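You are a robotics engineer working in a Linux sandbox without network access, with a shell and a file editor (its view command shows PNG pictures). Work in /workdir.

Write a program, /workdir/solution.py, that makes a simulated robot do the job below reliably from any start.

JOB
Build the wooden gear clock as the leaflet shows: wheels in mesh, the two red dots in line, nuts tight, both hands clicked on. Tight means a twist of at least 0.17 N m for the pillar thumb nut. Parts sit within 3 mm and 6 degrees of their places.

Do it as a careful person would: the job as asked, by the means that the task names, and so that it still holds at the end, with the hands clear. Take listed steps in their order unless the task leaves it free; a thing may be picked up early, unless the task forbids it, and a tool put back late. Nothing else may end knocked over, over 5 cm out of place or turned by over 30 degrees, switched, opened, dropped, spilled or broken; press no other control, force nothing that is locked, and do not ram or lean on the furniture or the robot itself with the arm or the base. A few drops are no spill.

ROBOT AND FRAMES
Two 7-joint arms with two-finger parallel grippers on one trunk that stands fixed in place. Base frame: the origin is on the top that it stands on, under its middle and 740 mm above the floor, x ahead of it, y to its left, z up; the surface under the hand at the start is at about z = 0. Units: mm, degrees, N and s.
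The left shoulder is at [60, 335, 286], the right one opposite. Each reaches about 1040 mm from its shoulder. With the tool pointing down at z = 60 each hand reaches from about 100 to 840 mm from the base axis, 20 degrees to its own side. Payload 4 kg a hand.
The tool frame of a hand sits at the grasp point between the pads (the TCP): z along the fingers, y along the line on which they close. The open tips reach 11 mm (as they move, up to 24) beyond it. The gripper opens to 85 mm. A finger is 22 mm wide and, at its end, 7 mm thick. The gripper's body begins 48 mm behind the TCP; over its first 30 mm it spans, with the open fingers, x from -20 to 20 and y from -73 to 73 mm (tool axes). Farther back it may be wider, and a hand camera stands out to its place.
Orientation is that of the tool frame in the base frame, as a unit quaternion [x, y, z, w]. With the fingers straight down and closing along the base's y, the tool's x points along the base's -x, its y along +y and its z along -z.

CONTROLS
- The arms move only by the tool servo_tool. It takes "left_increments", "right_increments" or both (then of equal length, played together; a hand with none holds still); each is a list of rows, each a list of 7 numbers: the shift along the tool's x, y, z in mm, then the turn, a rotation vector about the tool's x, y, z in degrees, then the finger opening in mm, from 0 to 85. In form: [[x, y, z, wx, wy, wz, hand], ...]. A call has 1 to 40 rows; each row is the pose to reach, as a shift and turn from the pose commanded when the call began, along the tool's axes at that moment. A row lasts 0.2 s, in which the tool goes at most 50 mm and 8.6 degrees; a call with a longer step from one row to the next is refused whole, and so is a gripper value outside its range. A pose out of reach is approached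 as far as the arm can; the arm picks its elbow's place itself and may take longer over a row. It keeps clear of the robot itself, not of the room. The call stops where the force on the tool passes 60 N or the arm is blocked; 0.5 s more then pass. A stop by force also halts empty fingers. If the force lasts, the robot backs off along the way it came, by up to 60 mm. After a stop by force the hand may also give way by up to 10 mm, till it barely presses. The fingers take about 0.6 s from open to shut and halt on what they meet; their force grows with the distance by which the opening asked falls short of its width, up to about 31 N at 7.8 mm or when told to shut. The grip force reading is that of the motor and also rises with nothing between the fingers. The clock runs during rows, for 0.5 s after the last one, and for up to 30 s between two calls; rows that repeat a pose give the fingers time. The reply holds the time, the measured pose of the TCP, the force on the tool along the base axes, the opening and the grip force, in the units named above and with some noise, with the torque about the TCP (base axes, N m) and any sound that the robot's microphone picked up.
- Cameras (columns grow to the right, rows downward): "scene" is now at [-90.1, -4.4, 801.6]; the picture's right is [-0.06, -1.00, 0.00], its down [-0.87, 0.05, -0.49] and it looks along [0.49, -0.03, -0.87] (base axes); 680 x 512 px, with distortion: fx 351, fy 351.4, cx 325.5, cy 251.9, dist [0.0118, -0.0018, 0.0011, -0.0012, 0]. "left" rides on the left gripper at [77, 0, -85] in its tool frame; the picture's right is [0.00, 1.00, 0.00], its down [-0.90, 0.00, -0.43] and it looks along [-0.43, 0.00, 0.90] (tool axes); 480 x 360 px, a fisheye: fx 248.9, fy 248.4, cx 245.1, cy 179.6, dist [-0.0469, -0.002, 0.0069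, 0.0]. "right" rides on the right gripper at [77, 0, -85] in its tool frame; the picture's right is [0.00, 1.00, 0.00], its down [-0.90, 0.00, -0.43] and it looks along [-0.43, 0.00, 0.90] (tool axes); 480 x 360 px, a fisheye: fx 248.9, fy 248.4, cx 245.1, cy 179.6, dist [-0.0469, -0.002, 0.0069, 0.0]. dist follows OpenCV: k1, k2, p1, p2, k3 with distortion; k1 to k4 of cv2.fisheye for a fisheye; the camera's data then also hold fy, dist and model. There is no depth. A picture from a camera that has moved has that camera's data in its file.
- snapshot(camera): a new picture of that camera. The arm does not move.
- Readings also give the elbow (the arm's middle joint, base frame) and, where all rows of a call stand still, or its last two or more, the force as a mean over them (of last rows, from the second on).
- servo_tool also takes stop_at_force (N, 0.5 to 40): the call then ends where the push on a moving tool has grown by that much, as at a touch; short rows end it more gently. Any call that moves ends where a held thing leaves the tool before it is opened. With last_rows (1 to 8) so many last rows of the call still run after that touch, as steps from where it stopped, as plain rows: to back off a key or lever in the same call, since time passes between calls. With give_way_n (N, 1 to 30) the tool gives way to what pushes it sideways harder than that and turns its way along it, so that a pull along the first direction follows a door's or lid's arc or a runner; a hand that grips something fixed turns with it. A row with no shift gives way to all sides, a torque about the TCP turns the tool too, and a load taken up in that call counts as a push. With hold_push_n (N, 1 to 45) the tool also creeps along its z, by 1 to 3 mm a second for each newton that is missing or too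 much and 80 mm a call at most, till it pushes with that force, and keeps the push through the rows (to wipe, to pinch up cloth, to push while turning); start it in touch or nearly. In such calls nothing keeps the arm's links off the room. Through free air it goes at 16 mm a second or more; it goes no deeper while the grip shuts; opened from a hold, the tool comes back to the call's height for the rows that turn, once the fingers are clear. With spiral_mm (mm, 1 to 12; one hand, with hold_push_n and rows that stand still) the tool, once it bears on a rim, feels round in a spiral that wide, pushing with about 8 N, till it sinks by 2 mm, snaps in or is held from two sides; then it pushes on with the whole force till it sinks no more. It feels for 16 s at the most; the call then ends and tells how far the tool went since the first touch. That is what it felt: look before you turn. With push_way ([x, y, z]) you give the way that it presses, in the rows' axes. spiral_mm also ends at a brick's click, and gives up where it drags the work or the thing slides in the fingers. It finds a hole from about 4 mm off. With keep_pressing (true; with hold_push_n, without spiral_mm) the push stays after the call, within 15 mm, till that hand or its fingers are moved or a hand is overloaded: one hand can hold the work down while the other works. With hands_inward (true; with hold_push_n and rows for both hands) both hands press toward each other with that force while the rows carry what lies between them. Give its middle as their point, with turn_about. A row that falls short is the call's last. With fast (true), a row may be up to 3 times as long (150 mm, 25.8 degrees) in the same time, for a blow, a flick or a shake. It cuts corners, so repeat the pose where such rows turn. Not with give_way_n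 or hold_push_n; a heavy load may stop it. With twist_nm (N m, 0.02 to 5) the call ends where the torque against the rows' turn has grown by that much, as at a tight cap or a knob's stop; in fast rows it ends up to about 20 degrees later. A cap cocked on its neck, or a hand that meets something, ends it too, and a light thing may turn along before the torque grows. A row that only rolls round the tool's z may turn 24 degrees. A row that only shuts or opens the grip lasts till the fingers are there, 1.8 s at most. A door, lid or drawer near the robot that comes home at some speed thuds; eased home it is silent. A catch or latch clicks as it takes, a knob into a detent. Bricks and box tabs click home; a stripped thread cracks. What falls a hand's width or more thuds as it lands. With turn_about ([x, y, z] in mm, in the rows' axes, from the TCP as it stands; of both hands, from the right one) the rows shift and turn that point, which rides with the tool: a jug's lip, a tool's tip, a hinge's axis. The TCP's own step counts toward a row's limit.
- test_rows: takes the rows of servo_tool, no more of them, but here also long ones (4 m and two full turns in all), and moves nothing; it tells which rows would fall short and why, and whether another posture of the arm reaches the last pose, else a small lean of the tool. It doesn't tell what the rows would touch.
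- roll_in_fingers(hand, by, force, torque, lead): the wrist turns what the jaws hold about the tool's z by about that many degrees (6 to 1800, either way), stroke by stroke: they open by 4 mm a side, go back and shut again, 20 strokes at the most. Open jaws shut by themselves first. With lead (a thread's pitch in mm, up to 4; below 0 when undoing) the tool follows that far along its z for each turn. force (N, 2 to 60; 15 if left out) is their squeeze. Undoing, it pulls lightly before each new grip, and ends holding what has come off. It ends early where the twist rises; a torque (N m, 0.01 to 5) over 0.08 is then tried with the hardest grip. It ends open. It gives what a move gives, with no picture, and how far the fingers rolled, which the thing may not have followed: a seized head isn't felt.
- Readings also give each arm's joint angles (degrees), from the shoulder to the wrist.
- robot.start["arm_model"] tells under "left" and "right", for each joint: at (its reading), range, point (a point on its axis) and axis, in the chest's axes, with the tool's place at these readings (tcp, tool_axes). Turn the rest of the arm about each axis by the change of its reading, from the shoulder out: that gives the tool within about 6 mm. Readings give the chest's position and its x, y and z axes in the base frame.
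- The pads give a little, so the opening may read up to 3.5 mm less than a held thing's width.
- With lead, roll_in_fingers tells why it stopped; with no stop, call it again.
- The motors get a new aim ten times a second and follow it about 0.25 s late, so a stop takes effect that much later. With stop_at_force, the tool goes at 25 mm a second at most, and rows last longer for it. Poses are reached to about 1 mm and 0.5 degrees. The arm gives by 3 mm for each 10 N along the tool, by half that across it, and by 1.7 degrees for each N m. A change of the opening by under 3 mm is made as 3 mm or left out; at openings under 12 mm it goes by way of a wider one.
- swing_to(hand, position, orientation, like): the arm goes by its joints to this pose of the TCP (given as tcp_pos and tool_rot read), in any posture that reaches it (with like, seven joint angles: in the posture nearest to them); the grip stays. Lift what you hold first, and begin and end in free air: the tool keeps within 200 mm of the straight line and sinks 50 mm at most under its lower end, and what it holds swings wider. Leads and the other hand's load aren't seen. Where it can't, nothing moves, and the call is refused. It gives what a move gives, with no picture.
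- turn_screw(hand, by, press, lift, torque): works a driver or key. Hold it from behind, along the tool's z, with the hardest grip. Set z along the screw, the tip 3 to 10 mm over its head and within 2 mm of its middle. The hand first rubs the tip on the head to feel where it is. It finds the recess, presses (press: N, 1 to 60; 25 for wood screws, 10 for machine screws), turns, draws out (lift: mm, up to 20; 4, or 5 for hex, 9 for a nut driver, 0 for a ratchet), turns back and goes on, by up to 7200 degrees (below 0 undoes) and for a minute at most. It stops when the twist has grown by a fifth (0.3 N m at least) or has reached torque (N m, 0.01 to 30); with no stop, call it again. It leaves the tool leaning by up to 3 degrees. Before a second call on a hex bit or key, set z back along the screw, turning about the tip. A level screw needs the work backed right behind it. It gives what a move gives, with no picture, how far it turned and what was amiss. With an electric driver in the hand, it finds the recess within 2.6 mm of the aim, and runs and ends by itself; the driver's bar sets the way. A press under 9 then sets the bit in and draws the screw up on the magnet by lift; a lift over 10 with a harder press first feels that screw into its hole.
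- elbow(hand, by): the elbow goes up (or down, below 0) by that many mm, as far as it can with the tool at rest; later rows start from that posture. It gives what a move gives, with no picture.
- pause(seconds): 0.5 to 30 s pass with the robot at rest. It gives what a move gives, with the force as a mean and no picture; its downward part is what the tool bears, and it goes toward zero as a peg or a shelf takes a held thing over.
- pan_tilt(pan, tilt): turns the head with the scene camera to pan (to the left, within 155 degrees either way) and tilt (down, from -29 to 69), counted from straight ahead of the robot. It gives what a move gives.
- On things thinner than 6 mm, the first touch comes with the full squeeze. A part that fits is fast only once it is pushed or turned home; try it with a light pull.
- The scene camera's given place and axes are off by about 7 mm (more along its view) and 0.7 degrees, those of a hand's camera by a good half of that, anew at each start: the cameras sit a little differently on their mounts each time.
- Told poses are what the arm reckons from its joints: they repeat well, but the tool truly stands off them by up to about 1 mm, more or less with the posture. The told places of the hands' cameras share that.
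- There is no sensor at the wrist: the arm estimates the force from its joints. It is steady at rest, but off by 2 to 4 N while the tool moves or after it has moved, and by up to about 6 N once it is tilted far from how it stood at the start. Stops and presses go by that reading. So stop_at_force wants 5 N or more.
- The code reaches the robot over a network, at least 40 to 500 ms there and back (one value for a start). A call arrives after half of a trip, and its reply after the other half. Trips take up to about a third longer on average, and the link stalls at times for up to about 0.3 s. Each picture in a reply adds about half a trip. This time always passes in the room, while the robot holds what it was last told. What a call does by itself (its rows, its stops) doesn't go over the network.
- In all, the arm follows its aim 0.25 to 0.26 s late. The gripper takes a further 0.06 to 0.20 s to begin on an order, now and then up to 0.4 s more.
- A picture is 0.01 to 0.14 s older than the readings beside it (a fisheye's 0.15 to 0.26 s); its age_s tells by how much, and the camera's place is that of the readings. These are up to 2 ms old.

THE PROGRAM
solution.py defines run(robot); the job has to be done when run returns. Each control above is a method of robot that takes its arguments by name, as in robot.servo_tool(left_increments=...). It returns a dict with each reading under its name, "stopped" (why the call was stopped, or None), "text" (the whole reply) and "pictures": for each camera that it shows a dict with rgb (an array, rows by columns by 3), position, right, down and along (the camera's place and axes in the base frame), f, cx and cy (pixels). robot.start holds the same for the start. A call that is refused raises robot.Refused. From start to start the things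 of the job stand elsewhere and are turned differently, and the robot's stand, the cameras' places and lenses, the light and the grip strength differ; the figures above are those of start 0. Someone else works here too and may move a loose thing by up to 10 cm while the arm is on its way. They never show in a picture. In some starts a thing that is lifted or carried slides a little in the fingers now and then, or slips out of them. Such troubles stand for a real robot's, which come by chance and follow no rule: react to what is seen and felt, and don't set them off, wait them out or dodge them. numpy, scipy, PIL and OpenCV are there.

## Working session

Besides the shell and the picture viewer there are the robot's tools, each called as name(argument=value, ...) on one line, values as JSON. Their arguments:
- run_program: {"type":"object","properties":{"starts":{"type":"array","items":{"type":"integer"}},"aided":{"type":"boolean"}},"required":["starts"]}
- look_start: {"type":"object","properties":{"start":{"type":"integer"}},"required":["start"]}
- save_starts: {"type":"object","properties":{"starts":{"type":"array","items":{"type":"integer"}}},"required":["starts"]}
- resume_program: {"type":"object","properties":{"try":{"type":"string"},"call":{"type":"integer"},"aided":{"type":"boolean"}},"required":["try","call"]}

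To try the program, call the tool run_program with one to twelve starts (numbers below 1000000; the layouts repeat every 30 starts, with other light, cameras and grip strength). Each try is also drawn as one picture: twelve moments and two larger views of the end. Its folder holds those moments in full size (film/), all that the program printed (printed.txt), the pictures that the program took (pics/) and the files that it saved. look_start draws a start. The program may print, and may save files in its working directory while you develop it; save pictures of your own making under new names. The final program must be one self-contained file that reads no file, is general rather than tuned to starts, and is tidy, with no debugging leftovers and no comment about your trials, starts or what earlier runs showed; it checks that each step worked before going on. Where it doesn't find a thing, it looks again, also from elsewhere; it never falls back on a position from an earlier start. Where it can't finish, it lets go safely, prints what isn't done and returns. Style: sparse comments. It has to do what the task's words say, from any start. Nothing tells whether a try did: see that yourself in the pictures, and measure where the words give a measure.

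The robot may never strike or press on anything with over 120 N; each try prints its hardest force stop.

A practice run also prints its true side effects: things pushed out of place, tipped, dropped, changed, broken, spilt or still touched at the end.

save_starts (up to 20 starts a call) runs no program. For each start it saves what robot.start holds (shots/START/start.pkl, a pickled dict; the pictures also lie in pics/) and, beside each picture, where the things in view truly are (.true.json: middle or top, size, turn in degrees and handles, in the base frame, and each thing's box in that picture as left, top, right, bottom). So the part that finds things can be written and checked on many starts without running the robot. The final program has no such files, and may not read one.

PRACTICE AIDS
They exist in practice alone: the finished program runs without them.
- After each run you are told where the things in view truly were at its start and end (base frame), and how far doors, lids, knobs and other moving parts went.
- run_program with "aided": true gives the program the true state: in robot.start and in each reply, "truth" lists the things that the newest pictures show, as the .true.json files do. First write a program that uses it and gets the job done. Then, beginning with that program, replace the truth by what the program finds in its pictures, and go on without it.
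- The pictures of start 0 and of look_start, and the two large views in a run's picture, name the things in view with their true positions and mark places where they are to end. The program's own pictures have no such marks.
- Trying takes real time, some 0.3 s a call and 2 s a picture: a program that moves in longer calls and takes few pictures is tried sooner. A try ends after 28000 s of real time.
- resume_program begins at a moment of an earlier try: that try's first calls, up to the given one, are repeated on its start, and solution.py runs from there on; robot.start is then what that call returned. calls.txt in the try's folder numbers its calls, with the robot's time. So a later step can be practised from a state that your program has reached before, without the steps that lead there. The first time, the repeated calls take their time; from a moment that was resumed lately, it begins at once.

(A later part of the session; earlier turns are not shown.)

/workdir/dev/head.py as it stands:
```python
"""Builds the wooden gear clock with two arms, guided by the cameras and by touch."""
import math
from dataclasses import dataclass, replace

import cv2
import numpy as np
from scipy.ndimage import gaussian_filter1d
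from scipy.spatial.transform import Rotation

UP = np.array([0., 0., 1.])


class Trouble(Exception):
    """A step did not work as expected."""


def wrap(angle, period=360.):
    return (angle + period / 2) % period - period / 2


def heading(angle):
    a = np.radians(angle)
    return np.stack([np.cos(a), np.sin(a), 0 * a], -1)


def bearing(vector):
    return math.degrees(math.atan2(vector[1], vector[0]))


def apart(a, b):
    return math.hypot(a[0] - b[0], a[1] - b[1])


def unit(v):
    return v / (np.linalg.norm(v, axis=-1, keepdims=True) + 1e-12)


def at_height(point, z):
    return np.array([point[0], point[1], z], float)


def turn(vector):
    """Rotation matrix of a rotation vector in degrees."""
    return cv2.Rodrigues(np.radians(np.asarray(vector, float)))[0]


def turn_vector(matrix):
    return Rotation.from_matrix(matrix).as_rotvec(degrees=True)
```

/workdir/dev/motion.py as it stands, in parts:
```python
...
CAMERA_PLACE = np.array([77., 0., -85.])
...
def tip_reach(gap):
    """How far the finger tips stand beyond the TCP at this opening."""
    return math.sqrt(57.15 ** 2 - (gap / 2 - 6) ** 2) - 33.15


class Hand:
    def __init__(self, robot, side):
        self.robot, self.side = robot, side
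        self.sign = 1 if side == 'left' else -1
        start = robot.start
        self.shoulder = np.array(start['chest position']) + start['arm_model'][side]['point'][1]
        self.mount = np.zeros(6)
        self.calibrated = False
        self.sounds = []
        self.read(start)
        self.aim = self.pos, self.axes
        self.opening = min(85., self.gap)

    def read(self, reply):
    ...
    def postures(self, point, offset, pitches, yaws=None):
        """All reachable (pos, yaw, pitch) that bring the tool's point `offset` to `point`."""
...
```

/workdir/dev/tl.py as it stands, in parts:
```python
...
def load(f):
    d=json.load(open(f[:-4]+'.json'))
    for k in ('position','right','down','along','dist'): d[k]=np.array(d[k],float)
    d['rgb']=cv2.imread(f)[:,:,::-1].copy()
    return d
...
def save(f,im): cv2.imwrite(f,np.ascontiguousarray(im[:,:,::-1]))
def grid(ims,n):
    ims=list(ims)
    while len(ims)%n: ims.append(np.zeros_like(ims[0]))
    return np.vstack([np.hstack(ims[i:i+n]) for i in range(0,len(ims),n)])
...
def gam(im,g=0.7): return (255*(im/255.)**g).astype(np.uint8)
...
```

run_program(starts=[13,24], aided=true)

```text
start 13: the program ran to its end; ended at 19 s after 74 calls; force stops 0; side effects: none; picture: runs/016_start13/film.png
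truly, at the start (base frame, mm): walnut back plate middle [283.0, 40.0, 35.0], turned -90.0 degrees; brass arbor pin middle [266.0, 216.0, 30.0], turned -106.0 degrees; cannon pinion middle [357.0, 222.0, 44.0], turned -90.0 degrees; minute wheel middle [245.0, 332.0, 30.0], turned -90.0 degrees; hour wheel middle [367.0, 332.0, 38.0], turned -90.0 degrees; chapter ring middle [353.0, -225.0, 23.0], turned -90.0 degrees; ring pillar middle [198.0, -125.0, 27.0], turned -90.0 degrees; ring pillar middle [198.0, -205.0, 27.0], turned -90.0 degrees; ring pillar middle [176.0, -304.0, 24.0], turned 123.0 degrees; pillar thumb nut middle [198.0, -165.0, 21.0], turned -90.0 degrees; pillar thumb nut middle [198.0, -245.0, 21.0], turned -90.0 degrees; pillar thumb nut middle [142.0, -358.0, 6.0], turned -96.0 degrees; short black pointer middle [338.0, -199.0, 23.0], turned -90.0 degrees; long black pointer middle [354.0, -251.0, 23.0], turned -90.0 degrees; gear clock leaflet middle [577.0, 47.0, 133.0], turned -88.0 degrees; wheel rack middle [307.0, 287.0, 13.0], turned -90.0 degrees
truly, at the end (base frame, mm): walnut back plate middle [283.0, 40.0, 35.0], turned -90.0 degrees; brass arbor pin middle [266.0, 216.0, 30.0], turned -106.0 degrees; cannon pinion middle [357.0, 222.0, 44.0], turned -90.0 degrees; minute wheel middle [245.0, 332.0, 30.0], turned -90.0 degrees; hour wheel middle [367.0, 332.0, 38.0], turned -90.0 degrees; chapter ring middle [353.0, -225.0, 23.0], turned -90.0 degrees; ring pillar middle [198.0, -125.0, 27.0], turned -90.0 degrees; ring pillar middle [198.0, -205.0, 27.0], turned -90.0 degrees; ring pillar middle [176.0, -304.0, 24.0], turned 123.0 degrees; pillar thumb nut middle [198.0, -165.0, 21.0], turned -90.0 degrees; pillar thumb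 nut middle [198.0, -245.0, 21.0], turned -90.0 degrees; pillar thumb nut middle [142.0, -358.0, 6.0], turned -96.0 degrees; short black pointer middle [338.0, -199.0, 23.0], turned -90.0 degrees; long black pointer middle [354.0, -251.0, 23.0], turned -90.0 degrees; wheel rack middle [307.0, 287.0, 13.0], turned -90.0 degrees; green cloth middle [182.0, 679.0, 17.0], its own corners [[141.0, 794.0, 1.0], [170.0, 702.0, 1.0], [298.0, 583.0, 1.0], [118.0, 642.0, 1.0]], 25% lying open
 15, 16 (row 12: the arm would meet the other arm; short by 14.0 mm and 0.0 degrees; no clear posture reaches the last pose from here)]
   [283 n15 every row is in reach]
   [303 n15 left hand would fall short: row 13, 14, 15 (row 13: the arm would meet the robot's body; short by 21.0 mm and 3.0 degrees; another posture of the arm reaches the last pose)]
   [323 n15 left hand would fall short: row 13, 14, 15 (row 13: the arm would meet the robot's body; short by 47.0 mm and 9.0 degrees; no clear posture reaches the last pose from here)]
   [343 n17 left hand would fall short: row 14, 15, 16, 17 (row 14: the arm would meet the other arm; short by 31.0 mm and 7.0 degrees; no clear posture reaches the last pose from here)]
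   [23 n17 left hand would fall short: row 14, 15, 16, 17 (row 14: the arm would meet the robot's body; short by 49.0 mm and 4.0 degrees; no clear posture reaches the last pose from here)]
   [43 n17 left hand would fall short: row 14, 15, 16, 17 (row 14: the arm would meet the robot's body; short by 43.0 mm and 2.0 degrees; no clear posture reaches the last pose from here)]
   [63 n17 left hand would fall short: row 13, 14, 15, 16, 17 (row 13: the arm would meet the other arm; short by 22.0 mm and 1.0 degrees; no clear posture reaches the last pose from here)]
left 40 
   [283 n15 every row is in reach]
   [303 n15 left hand would fall short: row 13, 14, 15 (row 13: the arm would meet the robot's body; short by 17.0 mm and 2.0 degrees; another posture of the arm reaches the last pose)]
   [323 n16 left hand would fall short: row 14, 15, 16 (row 14: the arm would meet the robot's body; short by 48.0 mm and 9.0 degrees; no clear posture reaches the last pose from here; it does with the tool turne]
   [343 n17 left hand would fall short: row 14, 15, 16, 17 (row 14: the arm would meet the robot's body; short by 27.0 mm and 5.0 degrees; no clear posture reaches the last pose from here)]
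   [23 n17 left hand would fall short: row 14, 15, 16, 17 (row 14: the arm would meet the robot's body; short by 44.0 mm and 3.0 degrees; no clear posture reaches the last pose from here)]
   [43 n17 left hand would fall short: row 14, 15, 16, 17 (row 14: the arm would meet the robot's body; short by 54.0 mm and 3.0 degrees; no clear posture reaches the last pose from here)]
   [63 n17 left hand would fall short: row 13, 14, 15, 16, 17 (row 13: the arm would meet the other arm; short by 12.0 mm and 1.0 degrees; no clear posture reaches the last pose from here)]

start 24: the program ran to its end; ended at 26 s after 125 calls; force stops 0; side effects: none; picture: runs/016_start24/film.png
truly, at the start (base frame, mm): walnut back plate middle [333.0, -10.0, 35.0], turned -90.0 degrees; brass arbor pin middle [364.0, 208.0, 30.0], turned 56.0 degrees; cannon pinion middle [408.0, 186.0, 44.0], turned -87.0 degrees; minute wheel middle [290.0, 290.0, 30.0], turned -87.0 degrees; hour wheel middle [412.0, 297.0, 38.0], turned -87.0 degrees; chapter ring middle [403.0, -275.0, 23.0], turned -90.0 degrees; ring pillar middle [248.0, -175.0, 27.0], turned -90.0 degrees; ring pillar middle [248.0, -255.0, 27.0], turned -90.0 degrees; ring pillar middle [248.0, -335.0, 27.0], turned -90.0 degrees; pillar thumb nut middle [248.0, -215.0, 21.0], turned -90.0 degrees; pillar thumb nut middle [248.0, -295.0, 21.0], turned -90.0 degrees; pillar thumb nut middle [266.0, -451.0, 6.0], turned 100.0 degrees; short black pointer middle [388.0, -249.0, 23.0], turned -90.0 degrees; long black pointer middle [404.0, -301.0, 23.0], turned -90.0 degrees; gear clock leaflet middle [626.0, -23.0, 133.0], turned -92.0 degrees; chapter ring board middle [363.0, -275.0, 12.0], turned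 -90.0 degrees
truly, at the end (base frame, mm): walnut back plate middle [333.0, -10.0, 35.0], turned -90.0 degrees; brass arbor pin middle [364.0, 208.0, 30.0], turned 56.0 degrees; cannon pinion middle [408.0, 186.0, 44.0], turned -87.0 degrees; minute wheel middle [290.0, 290.0, 30.0], turned -87.0 degrees; hour wheel middle [412.0, 297.0, 38.0], turned -87.0 degrees; chapter ring middle [403.0, -275.0, 23.0], turned -90.0 degrees; ring pillar middle [248.0, -175.0, 27.0], turned -90.0 degrees; ring pillar middle [248.0, -255.0, 27.0], turned -90.0 degrees; ring pillar middle [248.0, -335.0, 27.0], turned -90.0 degrees; pillar thumb nut middle [248.0, -215.0, 21.0], turned -90.0 degrees; pillar thumb nut middle [248.0, -295.0, 21.0], turned -90.0 degrees; pillar thumb nut middle [266.0, -451.0, 6.0], turned 100.0 degrees; short black pointer middle [388.0, -249.0, 23.0], turned -90.0 degrees; long black pointer middle [404.0, -301.0, 23.0], turned -90.0 degrees; green cloth middle [232.0, 629.0, 17.0], its own corners [[191.0, 744.0, 1.0], [220.0, 652.0, 1.0], [348.0, 533.0, 1.0], [168.0, 592.0, 1.0]], 25% lying open; chapter ring board middle [363.0, -275.0, 12.0], turned -90.0 degrees
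ach]
   [294 n14 every row is in reach]
   [314 n15 every row is in reach]
   [334 n16 every row is in reach]
   [34 n14 every row is in reach]
   [54 n13 every row is in reach]
left 20 
   [74 n14 left hand would fall short: row 12, 13, 14 (row 12: the arm would meet the other arm; short by 6.0 mm and 0.0 degrees; no clear posture reaches the last pose from here; it does with the tool turned by]
   [94 n14 left hand would fall short: row 12, 13, 14 (row 12: the arm would meet the other arm; short by 27.0 mm and 1.0 degrees; no clear posture reaches the last pose from here; it does with the tool turned b]
   [254 n14 every row is in reach]
   [274 n13 every row is in reach]
   [294 n13 every row is in reach]
   [314 n13 every row is in reach]
   [334 n16 every row is in reach]
   [34 n15 every row is in reach]
   [54 n15 every row is in reach]
left 30 
   [74 n15 left hand would fall short: row 12, 13, 14, 15 (row 12: the arm would meet the other arm; short by 4.0 mm and 0.0 degrees; no clear posture reaches the last pose from here; it does with the tool turne]
   [94 n14 left hand would fall short: row 11, 12, 13, 14 (row 11: the arm would meet the other arm; short by 20.0 mm and 1.0 degrees; no clear posture reaches the last pose from here; it does with the tool turn]
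   [274 n14 every row is in reach]
   [294 n14 every row is in reach]
   [314 n14 every row is in reach]
   [334 n16 every row is in reach]
   [34 n15 every row is in reach]
   [54 n15 left hand would fall short: row 13, 14, 15 (row 13: the arm would meet the other arm; short by 11.0 mm and 1.0 degrees; no clear posture reaches the last pose from here; it does with the tool turned b]
left 40 
   [74 n14 left hand would fall short: row 12, 13, 14 (row 12: the arm would meet the other arm; short by 66.0 mm and 3.0 degrees; no clear posture reaches the last pose from here; it does with the tool turned b]
   [94 n14 left hand would fall short: row 11, 12, 13, 14 (row 11: the arm would meet the other arm; short by 34.0 mm and 2.0 degrees; no clear posture reaches the last pose from here; it does with the tool turn]
   [274 n14 every row is in reach]
   [294 n14 every row is in reach]
   [314 n15 every row is in reach]
   [334 n16 every row is in reach]
   [34 n15 every row is in reach]
   [54 n15 left hand would fall short: row 13, 14, 15 (row 13: the arm would meet the other arm; short by 12.0 mm and 1.0 degrees; no clear posture reaches the last pose from here; it does with the tool turned b]
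```

```bash
cd /workdir && head -c 1500 runs/016_start13/printed.txt | cut -c1-400; echo; grep -n "^right\|^   \[" runs/016_start13/printed.txt | head -48 | sed 's/hand would fall short//; s/the arm would//' | cut -c1-190; head -3 runs/016_start24/printed.txt
```

```text
left 4.9 [329.6 470.1 380.6] [-6.1, -1.9, 21.0, 94.8, 0.5, 87.1, 117.1] 89.99982806142377 [46.9, 335.1, 706.1]
right 8.8 [ 329.8 -469.5  380.1] [-30.1, -1.2, -2.3, 94.3, -0.1, 87.1, 117.9] -89.83786138229313 [48.8, -330.0, 705.9]
nut [ 142. -358.    3.] [  58.7 -335.4  285.9] -15.179430795283562
right -50 
right -40 
right -30 
right -20 
right 10 
right 20 
right 30 
['stopped', 'text', 'right hand would fall short', 'truth', 'pictures']
right hand would fall short: row 14, 15, 16 (row 14: the arm would meet the robot's body; short by 29.0 mm and 11.0 degrees; another posture of the arm reaches the last pose)
right 40 
   [-245 n16 right hand would fall short: row 14, 15, 16 (row 14: the arm would meet the robot's body; short by 29.0 mm and 11.0 degrees; another posture of the arm reaches the last pose)]
   [-225 n12 every row is in reach]
   [-205 n12 every row is in reach]
   [-185 n10 every row is in reach]
   [-165 n9 every row is in reach]
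   [-145 n8 every row is in reach]
   [-125 n7 right hand would fall short: row 5, 6, 7 (row 5: the arm would meet the robot's body; short by 15.0 mm and 2.0 degrees; another posture of the arm reaches the last pose)]
left -50 
   [103 n14 every row is in reach]
   [123 n14 left hand would fall short: row 12, 13, 14 (row 12: the arm would meet the robot's body; short by 8.0 mm and 0.0 degrees; another posture of the arm reaches the last pose)]
   [143 n15 left hand would fall short: row 13, 14, 15 (row 13: the arm would meet the robot

2:right 8.8 [ 329.8 -469.5  380.1] [-30.1, -1.2, -2.3, 94.3, -0.1, 87.1, 117.9] -89.83786138229313 [48.8, -330.0, 705.9]
4:right -50 
5:right -40 
6:right -30 
7:right -20 
8:right 10 
9:right 20 
10:right 30 
12:right : row 14, 15, 16 (row 14:  meet the robot's body; short by 29.0 mm and 11.0 degrees; another posture of the arm reaches the last pose)
13:right 40 
14:   [-245 n16 right : row 14, 15, 16 (row 14:  meet the robot's body; short by 29.0 mm and 11.0 degrees; another posture of the arm reaches the last pose)]
15:   [-225 n12 every row is in reach]
16:   [-205 n12 every row is in reach]
17:   [-185 n10 every row is in reach]
18:   [-165 n9 every row is in reach]
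19:   [-145 n8 every row is in reach]
20:   [-125 n7 right : row 5, 6, 7 (row 5:  meet the robot's body; short by 15.0 mm and 2.0 degrees; another posture of the arm reaches the last pose)]
22:   [103 n14 every row is in reach]
23:   [123 n14 left : row 12, 13, 14 (row 12:  meet the robot's body; short by 8.0 mm and 0.0 degrees; another posture of the arm reaches the last pose)]
24:   [143 n15 left : row 13, 14, 15 (row 13:  meet the robot's body; short by 36.0 mm and 3.0 degrees; no clear posture reaches the last pose from here; it does with the tool turne]
25:   [163 n15 left : row 13, 14, 15 (row 13:  meet the robot's body; short by 59.0 mm and 5.0 degrees; no clear posture reaches the last pose from here)]
26:   [183 n15 left : row 12, 13, 14, 15 (row 12:  meet the robot's body; short by 34.0 mm and 4.0 degrees; no clear posture reaches the last pose from here)]
27:   [203 n15 left : row 12, 13, 14, 15 (row 12:  meet the robot's body; short by 34.0 mm and 5.0 degrees; no clear posture reaches the last pose from here)]
28:   [223 n16 left : row 12, 13, 14, 15, 16 (row 12:  meet the robot's body; short by 38.0 mm and 7.0 degrees; no clear posture reaches the last pose from here)]
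29:   [243 n17 left : row 12, 13, 14, 15, 16, 17 (row 12:  meet the robot's body; short by 33.0 mm and 7.0 degrees; no clear posture reaches the last pose from here)]
31:   [103 n14 every row is in reach]
32:   [123 n15 left : row 13, 14, 15 (row 13:  meet the robot's body; short by 14.0 mm and 1.0 degrees; another posture of the arm reaches the last pose)]
33:   [143 n16 left : row 14, 15, 16 (row 14:  meet the robot's body; short by 39.0 mm and 3.0 degrees; no clear posture reaches the last pose from here; it does with the tool turne]
34:   [163 n16 left : row 13, 14, 15, 16 (row 13:  meet the robot's body; short by 8.0 mm and 1.0 degrees; no clear posture reaches the last pose from here)]
35:   [183 n15 left : row 12, 13, 14, 15 (row 12:  meet the robot's body; short by 22.0 mm and 2.0 degrees; no clear posture reaches the last pose from here)]
36:   [203 n15 left : row 12, 13, 14, 15 (row 12:  meet the robot's body; short by 29.0 mm and 4.0 degrees; no clear posture reaches the last pose from here)]
37:   [223 n16 left : row 12, 13, 14, 15, 16 (row 12:  meet the robot's body; short by 17.0 mm and 3.0 degrees; no clear posture reaches the last pose from here)]
38:   [243 n17 left : row 12, 13, 14, 15, 16, 17 (row 12:  meet the other arm; short by 18.0 mm and 4.0 degrees; no clear posture reaches the last pose from here)]
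40:   [103 n15 every row is in reach]
41:   [123 n16 left : row 14, 15, 16 (row 14:  meet the robot's body; short by 18.0 mm and 1.0 degrees; another posture of the arm reaches the last pose)]
42:   [143 n16 left : row 14, 15, 16 (row 14:  meet the robot's body; short by 42.0 mm and 3.0 degrees; no clear posture reaches the last pose from here)]
43:   [163 n16 left : row 13, 14, 15, 16 (row 13:  meet the robot's body; short by 8.0 mm and 1.0 degrees; no clear posture reaches the last pose from here)]
44:   [183 n15 left : row 13, 14, 15 (row 13:  meet the robot's body; short by 80.0 mm and 9.0 degrees; no clear posture reaches the last pose from here)]
45:   [203 n15 left : row 12, 13, 14, 15 (row 12:  meet the robot's body; short by 51.0 mm and 8.0 degrees; no clear posture reaches the last pose from here)]
46:   [223 n15 left : row 12, 13, 14, 15 (row 12:  meet the other arm; short by 60.0 mm and 12.0 degrees; no clear posture reaches the last pose from here)]
47:   [243 n16 left : row 11, 12, 13, 14, 15, 16 (row 11:  meet the other arm; short by 16.0 mm and 3.0 degrees; no clear posture reaches the last pose from here)]
48:   [263 n17 left : row 12, 13, 14, 15, 16, 17 (row 12:  meet the other arm; short by 43.0 mm and 11.0 degrees; no clear posture reaches the last pose from here)]
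50:   [103 n16 left : row 13, 14, 15, 16 (row 13:  meet the other arm; short by 41.0 mm and 1.0 degrees; no clear posture reaches the last pose from here; it does with the tool turn]
51:   [123 n16 left : row 13, 14, 15, 16 (row 13:  meet the other arm; short by 43.0 mm and 1.0 degrees; no clear posture reaches the last pose from here; it does with the tool turn]
52:   [143 n16 left : row 13, 14, 15, 16 (row 13:  meet the other arm; short by 47.0 mm and 3.0 degrees; no clear posture reaches the last pose from here)]
53:   [163 n16 left : row 13, 14, 15, 16 (row 13:  meet the other arm; short by 21.0 mm and 2.0 degrees; no clear posture reaches the last pose from here)]
54:   [183 n16 left : row 13, 14, 15, 16 (row 13:  meet the other arm; short by 36.0 mm and 3.0 degrees; no clear posture reaches the last pose from here)]
55:   [203 n15 left : row 12, 13, 14, 15 (row 12:  meet the other arm; short by 45.0 mm and 6.0 degrees; no clear posture reaches the last pose from here)]
left 3.8 [329.8 470.3 379.7] [-7.3, -2.0, 19.6, 95.0, 0.7, 86.8, 116.7] 90.16208098070408 [46.0, 334.0, 706.0]
right 11.7 [ 330.1 -470.1  379.6] [-17.0, -1.7, 10.3, 94.9, 0.3, 86.7, 117.4] -89.83786138229311 [46.9, -331.9, 706.2]
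nut [ 248. -295.    3.] [  64.7 -327.5  285.9] 10.054335599994348
```

```bash
cd /workdir
cd dev && cat > shapes.py <<'E'


# ---------------------------------------------------------------- the parts

def circle(radius, z, centre=(0., 0.)):
    """Points on an edge, each with the stretch of edge that it stands for."""
    n = int(np.clip(radius * 4, 16, 160))
    angles = np.arange(n) * 360 / n
    return np.hstack([heading(angles) * radius + [*centre, z], heading(angles + 90) * 2 * np.pi * radius / n])


def segment(a, b):
    a, b = np.array(a, float), np.array(b, float)
    n = max(2, round(np.linalg.norm(b - a) / 1.5))
    return np.hstack([a + np.outer((np.arange(n) + .5) / n, b - a), np.tile((b - a) / n, (n, 1))])


@dataclass(frozen=True)
class Drum:
    radius: float
    low: float
    high: float
    bore: float = 0.
    centre: tuple = (0., 0.)
    smooth: bool = True


@dataclass(eq=False)
class Shape:
    """A part as drums about upright axes, with its foot at z = 0 and any pointer or dot along x."""
    name: str
    drums: list
    lines: list
    tint: tuple = (0, 0, 0)
    floors: tuple = ()

    def __post_init__(self):
        rims = [circle(d.radius, z, d.centre) for d in self.drums if d.smooth for z in (d.low, d.high)]
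        self.edges = np.vstack(rims + self.lines)
        self.radius = max(d.radius for d in self.drums)
        self.height = max(d.high for d in self.drums)


@dataclass(eq=False)
class Part:
    shape: Shape
    pos: np.ndarray
    axes: np.ndarray
    score: float = 0.

    @property
    def spin(self):
        return bearing(self.axes[:, 0])

    @property
    def tilt(self):
        return math.degrees(math.acos(np.clip(self.axes[2, 2], -1, 1)))

    @property
    def middle(self):
        return self.point([0, 0, self.shape.height / 2])

    def point(self, local):
        return self.pos + np.asarray(local, float) @ self.axes.T

    def moved(self, shift, twist=(0, 0, 0)):
        """Shifted, and turned about its middle."""
        spin = turn(twist)
        return replace(self, pos=self.middle + shift + spin @ (self.pos - self.middle), axes=spin @ self.axes)

    def hides(self, points, eye):
        points, eye = (points - self.pos) @ self.axes, (eye - self.pos) @ self.axes
        way = eye - points
        way[:, 2] += 1e-9
        hidden = np.zeros(len(points), bool)
        for drum in self.shape.drums:
            ends = np.sort((np.array([drum.low + .1, drum.high - .1]) - points[:, 2:]) / way[:, 2:], axis=1).clip(0, 1)
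            off = points[:, :2] - drum.centre
            closest = np.clip(-(off * way[:, :2]).sum(1) / ((way[:, :2] ** 2).sum(1) + 1e-9), *ends.T)
            radii = np.linalg.norm(off[:, None] + np.c_[ends, closest][..., None] * way[:, None, :2], axis=2)
            hidden |= (ends[:, 1] > ends[:, 0]) & (radii.min(1) < drum.radius - .1) & (radii.max(1) > drum.bore + .1)
        return hidden

    def outline(self, eye):
        """The edges and the flanks of the drums as seen from `eye`."""
        pieces, local = [self.shape.edges], (eye - self.pos) @ self.axes
        for drum in self.shape.drums:
            away = apart(local, drum.centre)
            if drum.smooth and drum.high - drum.low > 4 and away > drum.radius * 1.2:
                for side in (-1, 1):
                    angle = bearing(local[:2] - drum.centre) + side * math.degrees(math.acos(drum.radius / away))
                    flank = heading(angle)[:2] * drum.radius + drum.centre
                    pieces.append(segment([*flank, drum.low], [*flank, drum.high]))
        edges = np.vstack(pieces)
        return self.point(edges[:, :3]), edges[:, 3:] @ self.axes.T


def upright(shape, pos, spin=0.):
    return Part(shape, np.array(pos, float), turn([0, 0, spin]))


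def pointer(*stations):
    """Both sides of a clock hand from (x, half width) stations."""
    return [segment([a[0], side * a[1], 6], [b[0], side * b[1], 6])
            for a, b in zip(stations, stations[1:]) for side in (-1, 1)]


BRASS, COPPER, MAPLE, BLACK = (.3, .7, -1), (1, -.9, -.1), (.7, .3, -.5), (-.1, -.4, -.2)
PLATE_TOP = 31.
DOT = heading(0.) * 66
HOLE = heading(135.) * 60
STUDS = [heading(angle) * 92.5 for angle in (-45., 75., -165.)]

PLATE = Shape('back plate',
              [Drum(112, 15, 31, smooth=False), Drum(9, 31, 32.5, smooth=False), Drum(4.65, 32.5, 67)]
              + [Drum(3, 31, 67, centre=tuple(s[:2]), smooth=True) for s in STUDS],
              [circle(112, 31), circle(9, 32.5), circle(5, 31, DOT[:2]), circle(5, 31, HOLE[:2])])
CANNON = Shape('cannon pinion', [Drum(17.5, 0, 8, smooth=False), Drum(7.75, 8, 45), Drum(7, 45, 52)],
               [circle(4.85, 52)], COPPER, (0, 12, 18, 31))
PIN = Shape('arbor pin', [Drum(4.5, 0, 8), Drum(9, 8, 9.5), Drum(4.5, 9.5, 36)], [], BRASS, (0, 13, 31))
MINUTE_WHEEL = Shape('minute wheel', [Drum(47.5, 0, 8, smooth=False), Drum(15, 8, 20, smooth=False)],
                     [circle(5, 20), circle(33, 8)], COPPER, (0, 12, 20, 31))
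HOUR_WHEEL = Shape('hour wheel', [Drum(50.5, 0, 8, smooth=False), Drum(12, 8, 29), Drum(11, 29, 35)],
                   [circle(8.35, 35), circle(18, 8), circle(36, 8)], MAPLE, (0, 12, 20, 31))
PILLAR = Shape('ring pillar', [Drum(8.5, 0, 24)], [circle(3.4, 24), circle(3.4, 0)], COPPER, (0, 13.5, 31))
RING = Shape('chapter ring', [Drum(104.5, 0, 6, bore=80, smooth=False)],
             [circle(104.5, 6), circle(80, 6), circle(7, 6, (92.5, 0))] + [circle(3.5, 6, s[:2]) for s in STUDS],
             MAPLE, (20,))
NUT = Shape('thumb nut', [Drum(11, 0, 11)], [circle(3.1, 11), circle(3.1, 0)], BRASS, (0, 13.5, 31))
SHORT_HAND = Shape('short hand', [Drum(15.25, 0, 6)], [circle(11, 6)] + pointer((16, 5), (58, 1)), BLACK, (0, 12, 20, 31))
LONG_HAND = Shape('long hand', [Drum(11, 0, 6)], [circle(7, 6)] + pointer((12, 4), (85, 1)), BLACK, (0, 12, 20, 31))
E
cat > vision.py <<'E'


# ---------------------------------------------------------------- seeing

def gripper_boxes(gap):
    """The fingers and what lies behind them, as (low, high) corners in the tool frame."""
    tip, half = tip_reach(gap), gap / 2
    finger = [([-11, half, tip - 38], [11, half + 7.5, tip]),
              ([-14, half + 2, tip - 58], [14, half + 16, tip - 29]),
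              ([-14, half + 2, tip - 58], [14, half + 31, tip - 41]),
              ([-20, 0, -110], [20, max(52, half + 31), min(-48, tip - 55)])]
    boxes = np.array(finger, float)
    return np.vstack([boxes, np.sort(boxes * [1, -1, 1], axis=1), [[[-38, -43, -160], [38, 43, -72]]]])


def sample(image, uv):
    shape = uv.shape[:-1]
    uv = uv.astype(np.float32).reshape(-1, shape[-1], 2)
    values = cv2.remap(image, uv, None, cv2.INTER_LINEAR, borderMode=cv2.BORDER_REPLICATE)
    return values.reshape(*shape, *image.shape[2:])


class Picture:
    def __init__(self, data, hand=None):
        self.rgb = np.asarray(data['rgb'], np.float32)
        self.fisheye = data.get('model') == 'fisheye'
        self.focal = np.array([data['f'], data.get('fy', data['f'])], float)
        self.centre = np.array([data['cx'], data['cy']], float)
        self.dist = np.array(data.get('dist', np.zeros(5)), float)
        axes = Rotation.from_matrix(np.array([data['right'], data['down'], data['along']]).T).as_matrix()
        self.told = np.array(data['position'], float), axes
        self.hand = hand
        self.tool = hand and (hand.pos, hand.axes, hand.gap)
        self.fields = {}

    def camera(self, mount=None):
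        """The camera's place and axes, corrected by how it really sits on the hand."""
        if mount is None:
            mount = self.hand.mount if self.hand else np.zeros(6)
        place, axes = self.told
        return place + axes @ mount[:3], axes @ turn(mount[3:])

    @property
    def eye(self):
        return self.camera()[0]

    def project(self, points, mount=None):
        place, axes = self.camera(mount)
        local = (points - place) @ axes
        flat, k = local[..., :2], self.dist
        radius = np.sqrt((flat ** 2).sum(-1)) + 1e-9
        if self.fisheye:
            angle = np.arctan2(radius, local[..., 2])
            scale = angle * np.polyval([*k[3::-1], 1], angle ** 2) / radius
        else:
            depth = np.maximum(local[..., 2], 1)
            scale = np.polyval([k[1], k[0], 1], np.minimum(radius / depth, 2) ** 2) / depth
        return flat * scale[..., None] * self.focal + self.centre

    def shows(self, points, others=()):
        uv, eye = self.project(points), self.eye
        size = np.array(self.rgb.shape[1::-1])
        seen = ((uv > 5) & (uv < size - 6)).all(1)
        if self.hand:
            seen &= np.linalg.norm(uv - self.centre, axis=1) < 240
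            pos, axes, gap = self.tool
            local = ((points - pos) @ axes)[:, None, None]
            boxes = gripper_boxes(gap) + [[-1, -.3, -1], [1, .3, 1]]
            ends = (boxes - local) / ((eye - pos) @ axes - local + 1e-9)
            seen &= ~(np.maximum(ends.min(2).max(2), 0) < np.minimum(ends.max(2).min(2), 1)).any(1)
        for other in others:
            seen &= ~other.hides(points, eye)
        return seen

    def grain(self, blur):
        """Per pixel, how clearly an edge runs there, as the cosine and sine of twice its normal's angle."""
        blur = min((.8, 1.4, 2.4, 4.), key=lambda b: abs(math.log(b / blur)))
        if blur not in self.fields:
            tone = np.log(cv2.GaussianBlur(self.rgb, (0, 0), blur) + 25)
            tone += 1.5 * (tone - tone.mean(2, keepdims=True))
            dv, du = np.gradient(tone, axis=(0, 1))
            uu, vv, uv = (du * du).sum(2), (dv * dv).sum(2), (du * dv).sum(2)
            scale = .7 * (uu + vv) + .6 * cv2.GaussianBlur(uu + vv, (0, 0), 1.5 * blur + 1) + (.045 / (blur + .7)) ** 2
            self.fields[blur] = np.dstack([(uu - vv) / scale, 2 * uv / scale]).astype(np.float32)
        return self.fields[blur]

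    def trace(self, part, others=()):
        """The part's visible edge points, with their normals and lengths in the picture."""
        points, along = part.outline(self.eye)
        seen = self.shows(points, [part, *others])
        points, along = points[seen], along[seen]
        step = self.project(points + along / 2) - self.project(points - along / 2)
        return points, unit(step)[:, ::-1] * [1, -1], np.linalg.norm(step, axis=1)

    def pixels_per_mm(self, point):
        return self.focal[0] / np.linalg.norm(point - self.eye)

    def nearest_edges(self, points, normals, reach):
        """Where the picture has an edge beside each point, and how much to trust it."""
        offsets = np.arange(-reach - 2, reach + 2.01, .5)
        line = self.project(points)[:, None] + offsets[:, None] * normals[:, None]
        beside = normals[:, None, ::-1] * [.8, -.8]
        profile = sum(sample(self.rgb, line + side * beside) for side in (-1, 0, 1)) / 3
        slope = 2 * np.linalg.norm(gaussian_filter1d(profile, 1.3, axis=1, order=1), axis=2)[:, 3:-3]
        offsets, before, here, after = offsets[4:-4], slope[:, :-2], slope[:, 1:-1], slope[:, 2:]
        merit = np.where((here >= before) & (here > after), np.sqrt(here) * np.exp(-(offsets / reach) ** 2), 0)
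        best = np.arange(len(points)), merit.argmax(1)
        offset = offsets[best[1]] + .25 * (before - after)[best] / np.minimum((before + after - 2 * here)[best], -1e-6)
        trust = np.where(merit[best] > 0, here[best] ** 2 / (here[best] ** 2 + 25), 0)
        return self.project(points) + np.clip(offset, -reach, reach)[:, None] * normals, trust


def match(part, pictures, shifts=np.zeros((1, 3)), blur=.5, others=()):
    """How well the part's edges fit the pictures at each of the shifts; near 0 for no likeness."""
    total, length = np.zeros(len(shifts)), 0.
    for picture in pictures:
        points, normals, lengths = picture.trace(part, others)
        if len(points) < 8:
            continue
        field = picture.grain(blur * picture.pixels_per_mm(part.middle))
        doubled = np.c_[normals[:, 0] ** 2 - normals[:, 1] ** 2, 2 * normals[:, 0] * normals[:, 1]]
        total += (sample(field, picture.project(points + shifts[:, None])) * doubled).sum(2) @ lengths
        length += lengths.sum()
    return total / (length + 25)


def lattice(reach, step, ways=np.eye(3)[:2]):
    ticks = np.arange(-(reach // step), reach // step + 1) * step
    return np.stack(np.meshgrid(*[ticks] * len(ways)), -1).reshape(-1, len(ways)) @ ways


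def slide(part, pictures, reach, step, others=(), ways=np.eye(3)[:2]):
    """The part shifted to where it fits best."""
    shifts = lattice(reach, step, ways)
    scores = match(part, pictures, shifts, step * .6, others)
    return replace(part.moved(shifts[scores.argmax()]), score=scores.max())


def refine(part, pictures, slack, others=(), frame=np.eye(3), reaches=(3, 2, 1.5), mount_slack=0.):
    """Fits the part to the edges. `slack` is how far it may be off: three shifts and three turns in `frame`.

    With `mount_slack`, the camera's seat on the hand is fitted as well.
    """
    hand = pictures[0].hand
    slack = np.r_[slack, np.zeros(6) + mount_slack]
    free, state = np.flatnonzero(slack), np.zeros(12)
    mount = hand.mount if hand else np.zeros(6)

    def placed(x):
        return part.moved(frame @ x[:3], frame @ x[3:6])

    def misses(x):
        now = placed(x)
        return np.concatenate([((picture.project(now.point(local), mount + x[6:]) - found) * normals).sum(1)
                               for picture, local, normals, found, _ in pairs])

    for reach in reaches:
        now, pairs = placed(state), []
        for picture in pictures:
            points, normals, lengths = picture.trace(now, others)
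            if len(points) >= 8:
                found, trust = picture.nearest_edges(points, normals, reach)
                pairs.append((picture, (points - now.pos) @ now.axes, normals, found, trust * np.minimum(lengths, 3)))
        if not pairs:
            return replace(part, score=0.)
        trust, miss = np.concatenate([pair[-1] for pair in pairs]), misses(state)
        slopes = np.array([misses(state + .01 * np.eye(12)[i]) - miss for i in free]).T * 100
        step = np.zeros(len(free))
        for spread in reach * np.array([.6, .4, .3, .25, .25]):
            weighted = slopes.T * trust / (1 + ((miss + slopes @ step) / spread) ** 2)
            step = -np.linalg.solve(weighted @ slopes + np.diag(slack[free] ** -2.),
                                    weighted @ miss + state[free] / slack[free] ** 2)
        state[free] += step
        if hand:
            hand.mount = mount + state[6:]
    part = placed(state)
    return replace(part, score=match(part, pictures, others=others)[0])


def redness(pictures, points):
    tones = [np.log(sample(picture.rgb, picture.project(points)) + 25) @ [1, -.7, -.3] for picture in pictures]
    return np.median([tone - np.median(tone) for tone in tones], axis=0)


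def turned_to_dot(part, pictures, radius, z):
    """The part spun so that its x points at its red dot."""
    angles = np.arange(0., 360)
    points = part.point(heading(angles) * (radius + np.array([-2, 0, 2]))[:, None, None] + z * UP)
    red = gaussian_filter1d(redness(pictures, points).mean(0), 2.5, mode='wrap')
    return part.moved(0, part.axes[:, 2] * angles[red.argmax()]), red.max()
E
cat > off.py <<'E'
# offline helpers on top of the solution's modules
import glob, json, os, pickle, types
exec(open('/workdir/dev/head.py').read()); exec(open('/workdir/dev/shapes.py').read()); exec(open('/workdir/dev/motion.py').read()); exec(open('/workdir/dev/vision.py').read())
from tl import load, save, grid, gam
class FH:
    def __init__(s, side): s.side = side; s.mount = np.zeros(6)
def camtool(run, side):
    s = int(run.split('start')[1]) % 30
    d = load(f'{run}/pics/000_{side}.png'); st = pickle.load(open(f'/workdir/shots/{s}/start.pkl', 'rb'))
    p = Picture(d); P = np.array(st[side + '_tcp_pos']); A = Rotation.from_quat(st[side + '_tool_rot']).as_matrix()
    return A.T @ (p.told[0] - P), A.T @ p.told[1]
CT = np.array([[0, 1, 0], [-.9026, 0, -.4305], [-.4305, 0, .9026]]).T
def pic(f, hand, gap=85.):
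    d = load(f); p = Picture(d); A = p.told[1] @ CT.T
    hand.pos, hand.axes, hand.gap = p.told[0] - A @ CAMERA_PLACE, A, gap
    p = Picture(d, hand); p.name = f.split('/')[-1][:-4]; return p
def pics(run, hand, gap=85.):
    return [pic(f, hand, gap) for f in sorted(glob.glob(f'/workdir/runs/{run}/pics/*_{hand.side}.png'), key=lambda f: int(f.split('/')[-1].split('_')[0]))[1:]]
def overlay(p, parts, centre=None, half=40, zoom=4, others=(), g=.8, draw=True):
    c = p.project(parts[0].middle if centre is None else centre) if half else np.array([240, 180])
    hx, hy = (half, half) if half else (240, 180)
    M = np.array([[zoom, 0, zoom * (hx - c[0])], [0, zoom, zoom * (hy - c[1])]], float)
    im = cv2.warpAffine(gam(p.rgb, g), M, (int(2 * hx * zoom), int(2 * hy * zoom)), flags=cv2.INTER_CUBIC)
    for q in parts if draw else []:
        pts = p.trace(q, [o for o in list(parts) + list(others) if o is not q])[0]
        for u, v in p.project(pts) @ M[:, :2].T + M[:, 2]:
            if 0 <= v < im.shape[0] - 1 and 0 <= u < im.shape[1] - 1: im[int(round(v)), int(round(u))] = (0, 255, 255) if zoom < 3 else (0, 0, 255)
            if zoom >= 3: cv2.circle(im, (int(round(u)), int(round(v))), 1, (0, 80, 255), -1)
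    return np.ascontiguousarray(im[::-1, ::-1])
def truth(run, name): return [t for t in json.load(open(f'/workdir/runs/{run}/truth.json')) if t['name'] == name]
np.set_printoptions(precision=2, suppress=True, linewidth=170)
E
cat > t1.py <<'E'
from off import *
import time
MS={}
for run in sorted(os.path.basename(d) for d in glob.glob('../runs/015_*')):
  for side in ('left','right'):
    H=FH(side); P=pics(run,H)[:5]; t=truth(run,'walnut back plate')[0]; t0=time.time()
    pl=upright(PLATE,[t['centre'][0]+9,t['centre'][1]-12,0])
    pl=slide(pl,P[:1],30,3); pl=slide(pl,P[:1],3,1); s0=pl.score
    pl,red=turned_to_dot(pl,P,66,31)
    pl=refine(pl,P,[5,5,1,.3,.3,3],reaches=(12,9,6,4,3,2,1.5,1.5),mount_slack=[4,4,4,.6,.6,.6])
    print(run,side,'%.2f red %.2f'%(s0,red),pl.pos-[*t['centre'][:2],0],'spin %.1f tilt %.2f'%(wrap(pl.spin-t['yaw']-90),pl.tilt),H.mount,np.array([match(pl,[p])[0] for p in P]),'%.1fs'%(time.time()-t0))
    MS[run,side]=H.mount,pl.pos,pl.axes
pickle.dump(MS,open('ms.pkl','wb'))
E
OMP_NUM_THREADS=1 python3 t1.py
```

```text
015_start1 left 0.45 red 0.25 [-1.88 -0.2  -1.41] spin 0.5 tilt 0.17 [-2.25 -0.89 -2.84 -0.3  -0.14 -0.34] [0.73 0.75 0.76 0.79 0.78] 0.4s
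015_start1 right 0.34 red 0.37 [ 0.39 -0.23 -2.7 ] spin -1.1 tilt 0.19 [-4.33  0.2  -4.44  0.19 -0.07  0.85] [0.73 0.78 0.8  0.8  0.74] 0.4s
015_start15 left 0.51 red 0.40 [ 2.37 -1.46 -0.45] spin -0.6 tilt 0.09 [-2.47  2.84 -1.36  0.19  0.42  0.31] [0.73 0.75 0.79 0.77 0.75] 0.4s
015_start15 right 0.57 red 0.35 [ 0.24  0.37 -0.37] spin -0.2 tilt 0.22 [ 1.95  2.21  1.12  0.1  -0.35 -0.01] [0.76 0.78 0.8  0.77 0.77] 0.4s
015_start20 left 0.45 red 0.03 [-0.04  1.47 -0.37] spin 148.5 tilt 0.07 [ 1.84  2.11  5.56 -0.14  0.79 -0.7 ] [0.58 0.58 0.59 0.61 0.61] 0.4s
015_start20 right 0.23 red 0.05 [-2.47 -0.2   4.56] spin -149.9 tilt 3.63 [ 4.22  3.04  5.04  0.04 -0.7  -1.3 ] [0.41 0.35 0.35 0.32 0.25] 0.4s
015_start25 left 0.41 red 0.35 [-1.58 -0.66  0.32] spin -0.1 tilt 0.07 [ 0.45  1.52 -5.01  0.12  0.27 -0.01] [0.75 0.78 0.76 0.77 0.71] 0.4s
015_start25 right 0.32 red 0.31 [ 0.34  0.69 -1.09] spin -0.1 tilt 0.09 [ 1.79 -0.34 -5.62 -0.27 -0.18 -0.05] [0.71 0.73 0.78 0.75 0.73] 0.4s
015_start4 left 0.56 red 0.45 [-0.91 -1.13 -0.61] spin 0.5 tilt 0.08 [-0.28 -1.46  1.98 -0.13  0.15 -0.31] [0.75 0.77 0.78 0.79 0.77] 0.4s
015_start4 right 0.30 red 0.31 [-0.07  1.28 -0.88] spin -0.6 tilt 0.12 [-3.66  2.22 -7.09  0.01  0.49  0.03] [0.71 0.75 0.77 0.78 0.76] 0.4s
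015_start5 left 0.36 red 0.06 [-0.51 -1.14 -0.79] spin -1.8 tilt 0.49 [ 6.42 -0.13 -4.92  0.12 -0.13  1.76] [0.76 0.8  0.73 0.72 0.54] 0.4s
015_start5 right 0.36 red 0.23 [ 0.46 -0.16 -1.65] spin -0.2 tilt 0.20 [ 2.86 -3.24 -4.4  -0.17  0.16 -0.28] [0.75 0.73 0.8  0.83 0.78] 0.4s
```

```bash
cd /workdir/dev && cat > t1.py <<'E'
from off import *
import time
MS={}; ims=[]
for run in sorted(os.path.basename(d) for d in glob.glob('../runs/015_*')):
  for side in ('left','right'):
    H=FH(side); P=pics(run,H)[:5]; t=truth(run,'walnut back plate')[0]; t0=time.time()
    pl=upright(PLATE,[t['centre'][0]+9,t['centre'][1]-12,0])
    pl=slide(pl,P[:1],30,3); pl=refine(pl,P[:1],[5,5,8,0,0,0],reaches=(6,4,2)); s0=pl.score
    pl,red=turned_to_dot(pl,P[:1],66,31)
    pl=refine(pl,P[:1],[5,5,8,1,1,4],reaches=(4,3,2))
    for n in range(2,6):
        pl=refine(pl,P[:n],[5,5,5,.5,.5,3],reaches=(12,8,5,3,2),mount_slack=[4,4,4,.6,.6,.6])
    pl=refine(pl,P,[5,5,5,.5,.5,3],reaches=(2,1.5,1.5),mount_slack=[4,4,4,.6,.6,.6])
    print(run,side,'%.2f red %.2f'%(s0,red),pl.pos-[*t['centre'][:2],0],'spin %.1f tilt %.2f'%(wrap(pl.spin-t['yaw']-90),pl.tilt),H.mount,np.array([match(pl,[p])[0] for p in P]),'%.1fs'%(time.time()-t0))
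    MS[run,side]=H.mount,pl.pos,pl.axes
    if run in('015_start4','015_start25') and side=='left':
        for p in (P[2],P[4]):
            for q in ([0,0,50],STUDS[0]+50*UP,STUDS[1]+50*UP,STUDS[2]+50*UP,HOLE+31*UP,DOT+31*UP): ims.append(overlay(p,[pl],pl.point(q),22,6))
pickle.dump(MS,open('ms.pkl','wb')); save('../v/a.png',grid(ims,6))
E
OMP_NUM_THREADS=1 python3 t1.py
```

```text
015_start1 left 0.58 red 0.44 [-1.87 -0.19 -1.45] spin 0.6 tilt 0.19 [-2.31 -0.94 -2.8  -0.31 -0.1  -0.47] [0.73 0.75 0.76 0.79 0.78] 0.8s
015_start1 right 0.59 red 0.44 [ 0.39 -0.26 -2.85] spin -1.3 tilt 0.22 [-4.25  0.15 -4.31  0.19 -0.13  1.04] [0.73 0.78 0.8  0.8  0.74] 0.7s
015_start15 left 0.57 red 0.44 [ 2.36 -1.45 -0.49] spin -0.6 tilt 0.09 [-2.48  2.87 -1.32  0.2   0.42  0.33] [0.73 0.75 0.79 0.77 0.75] 0.7s
015_start15 right 0.58 red 0.41 [ 0.24  0.37 -0.39] spin -0.2 tilt 0.23 [ 1.97  2.22  1.14  0.11 -0.36  0.02] [0.76 0.78 0.8  0.77 0.77] 0.7s
015_start20 left 0.61 red 0.45 [ 0.02  1.43 -0.31] spin 0.9 tilt 0.07 [ 2.68  1.78  5.48 -0.21  0.65 -0.83] [0.74 0.77 0.78 0.79 0.79] 0.7s
015_start20 right 0.60 red 0.46 [ 0.75  0.24 -2.91] spin 0.7 tilt 0.33 [-1.21  1.6  14.41  0.16  0.12 -0.12] [0.7  0.76 0.79 0.77 0.8 ] 0.7s
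015_start25 left 0.60 red 0.37 [-1.57 -0.66  0.38] spin -0.0 tilt 0.08 [ 0.41  1.52 -5.08  0.11  0.29 -0.08] [0.75 0.78 0.76 0.77 0.71] 0.8s
015_start25 right 0.55 red 0.38 [ 0.34  0.69 -1.14] spin -0.1 tilt 0.09 [ 1.82 -0.36 -5.58 -0.27 -0.19 -0.05] [0.71 0.73 0.78 0.75 0.73] 0.8s
015_start4 left 0.59 red 0.47 [-0.91 -1.13 -0.64] spin 0.6 tilt 0.08 [-0.31 -1.49  2.01 -0.14  0.17 -0.36] [0.75 0.77 0.78 0.79 0.77] 0.8s
015_start4 right 0.55 red 0.45 [-0.08  1.29 -0.91] spin -0.6 tilt 0.13 [-3.73  2.23 -7.06  0.01  0.51 -0.  ] [0.71 0.75 0.77 0.78 0.76] 0.8s
015_start5 left 0.60 red 0.36 [-0.43 -1.   -0.16] spin -2.3 tilt 0.19 [ 8.8  -0.55 -5.53 -0.01 -0.69  2.17] [0.74 0.78 0.79 0.78 0.63] 0.7s
015_start5 right 0.60 red 0.38 [ 0.45 -0.17 -1.76] spin -0.2 tilt 0.22 [ 2.89 -3.27 -4.3  -0.17  0.16 -0.32] [0.76 0.73 0.8  0.83 0.78] 0.8s
```

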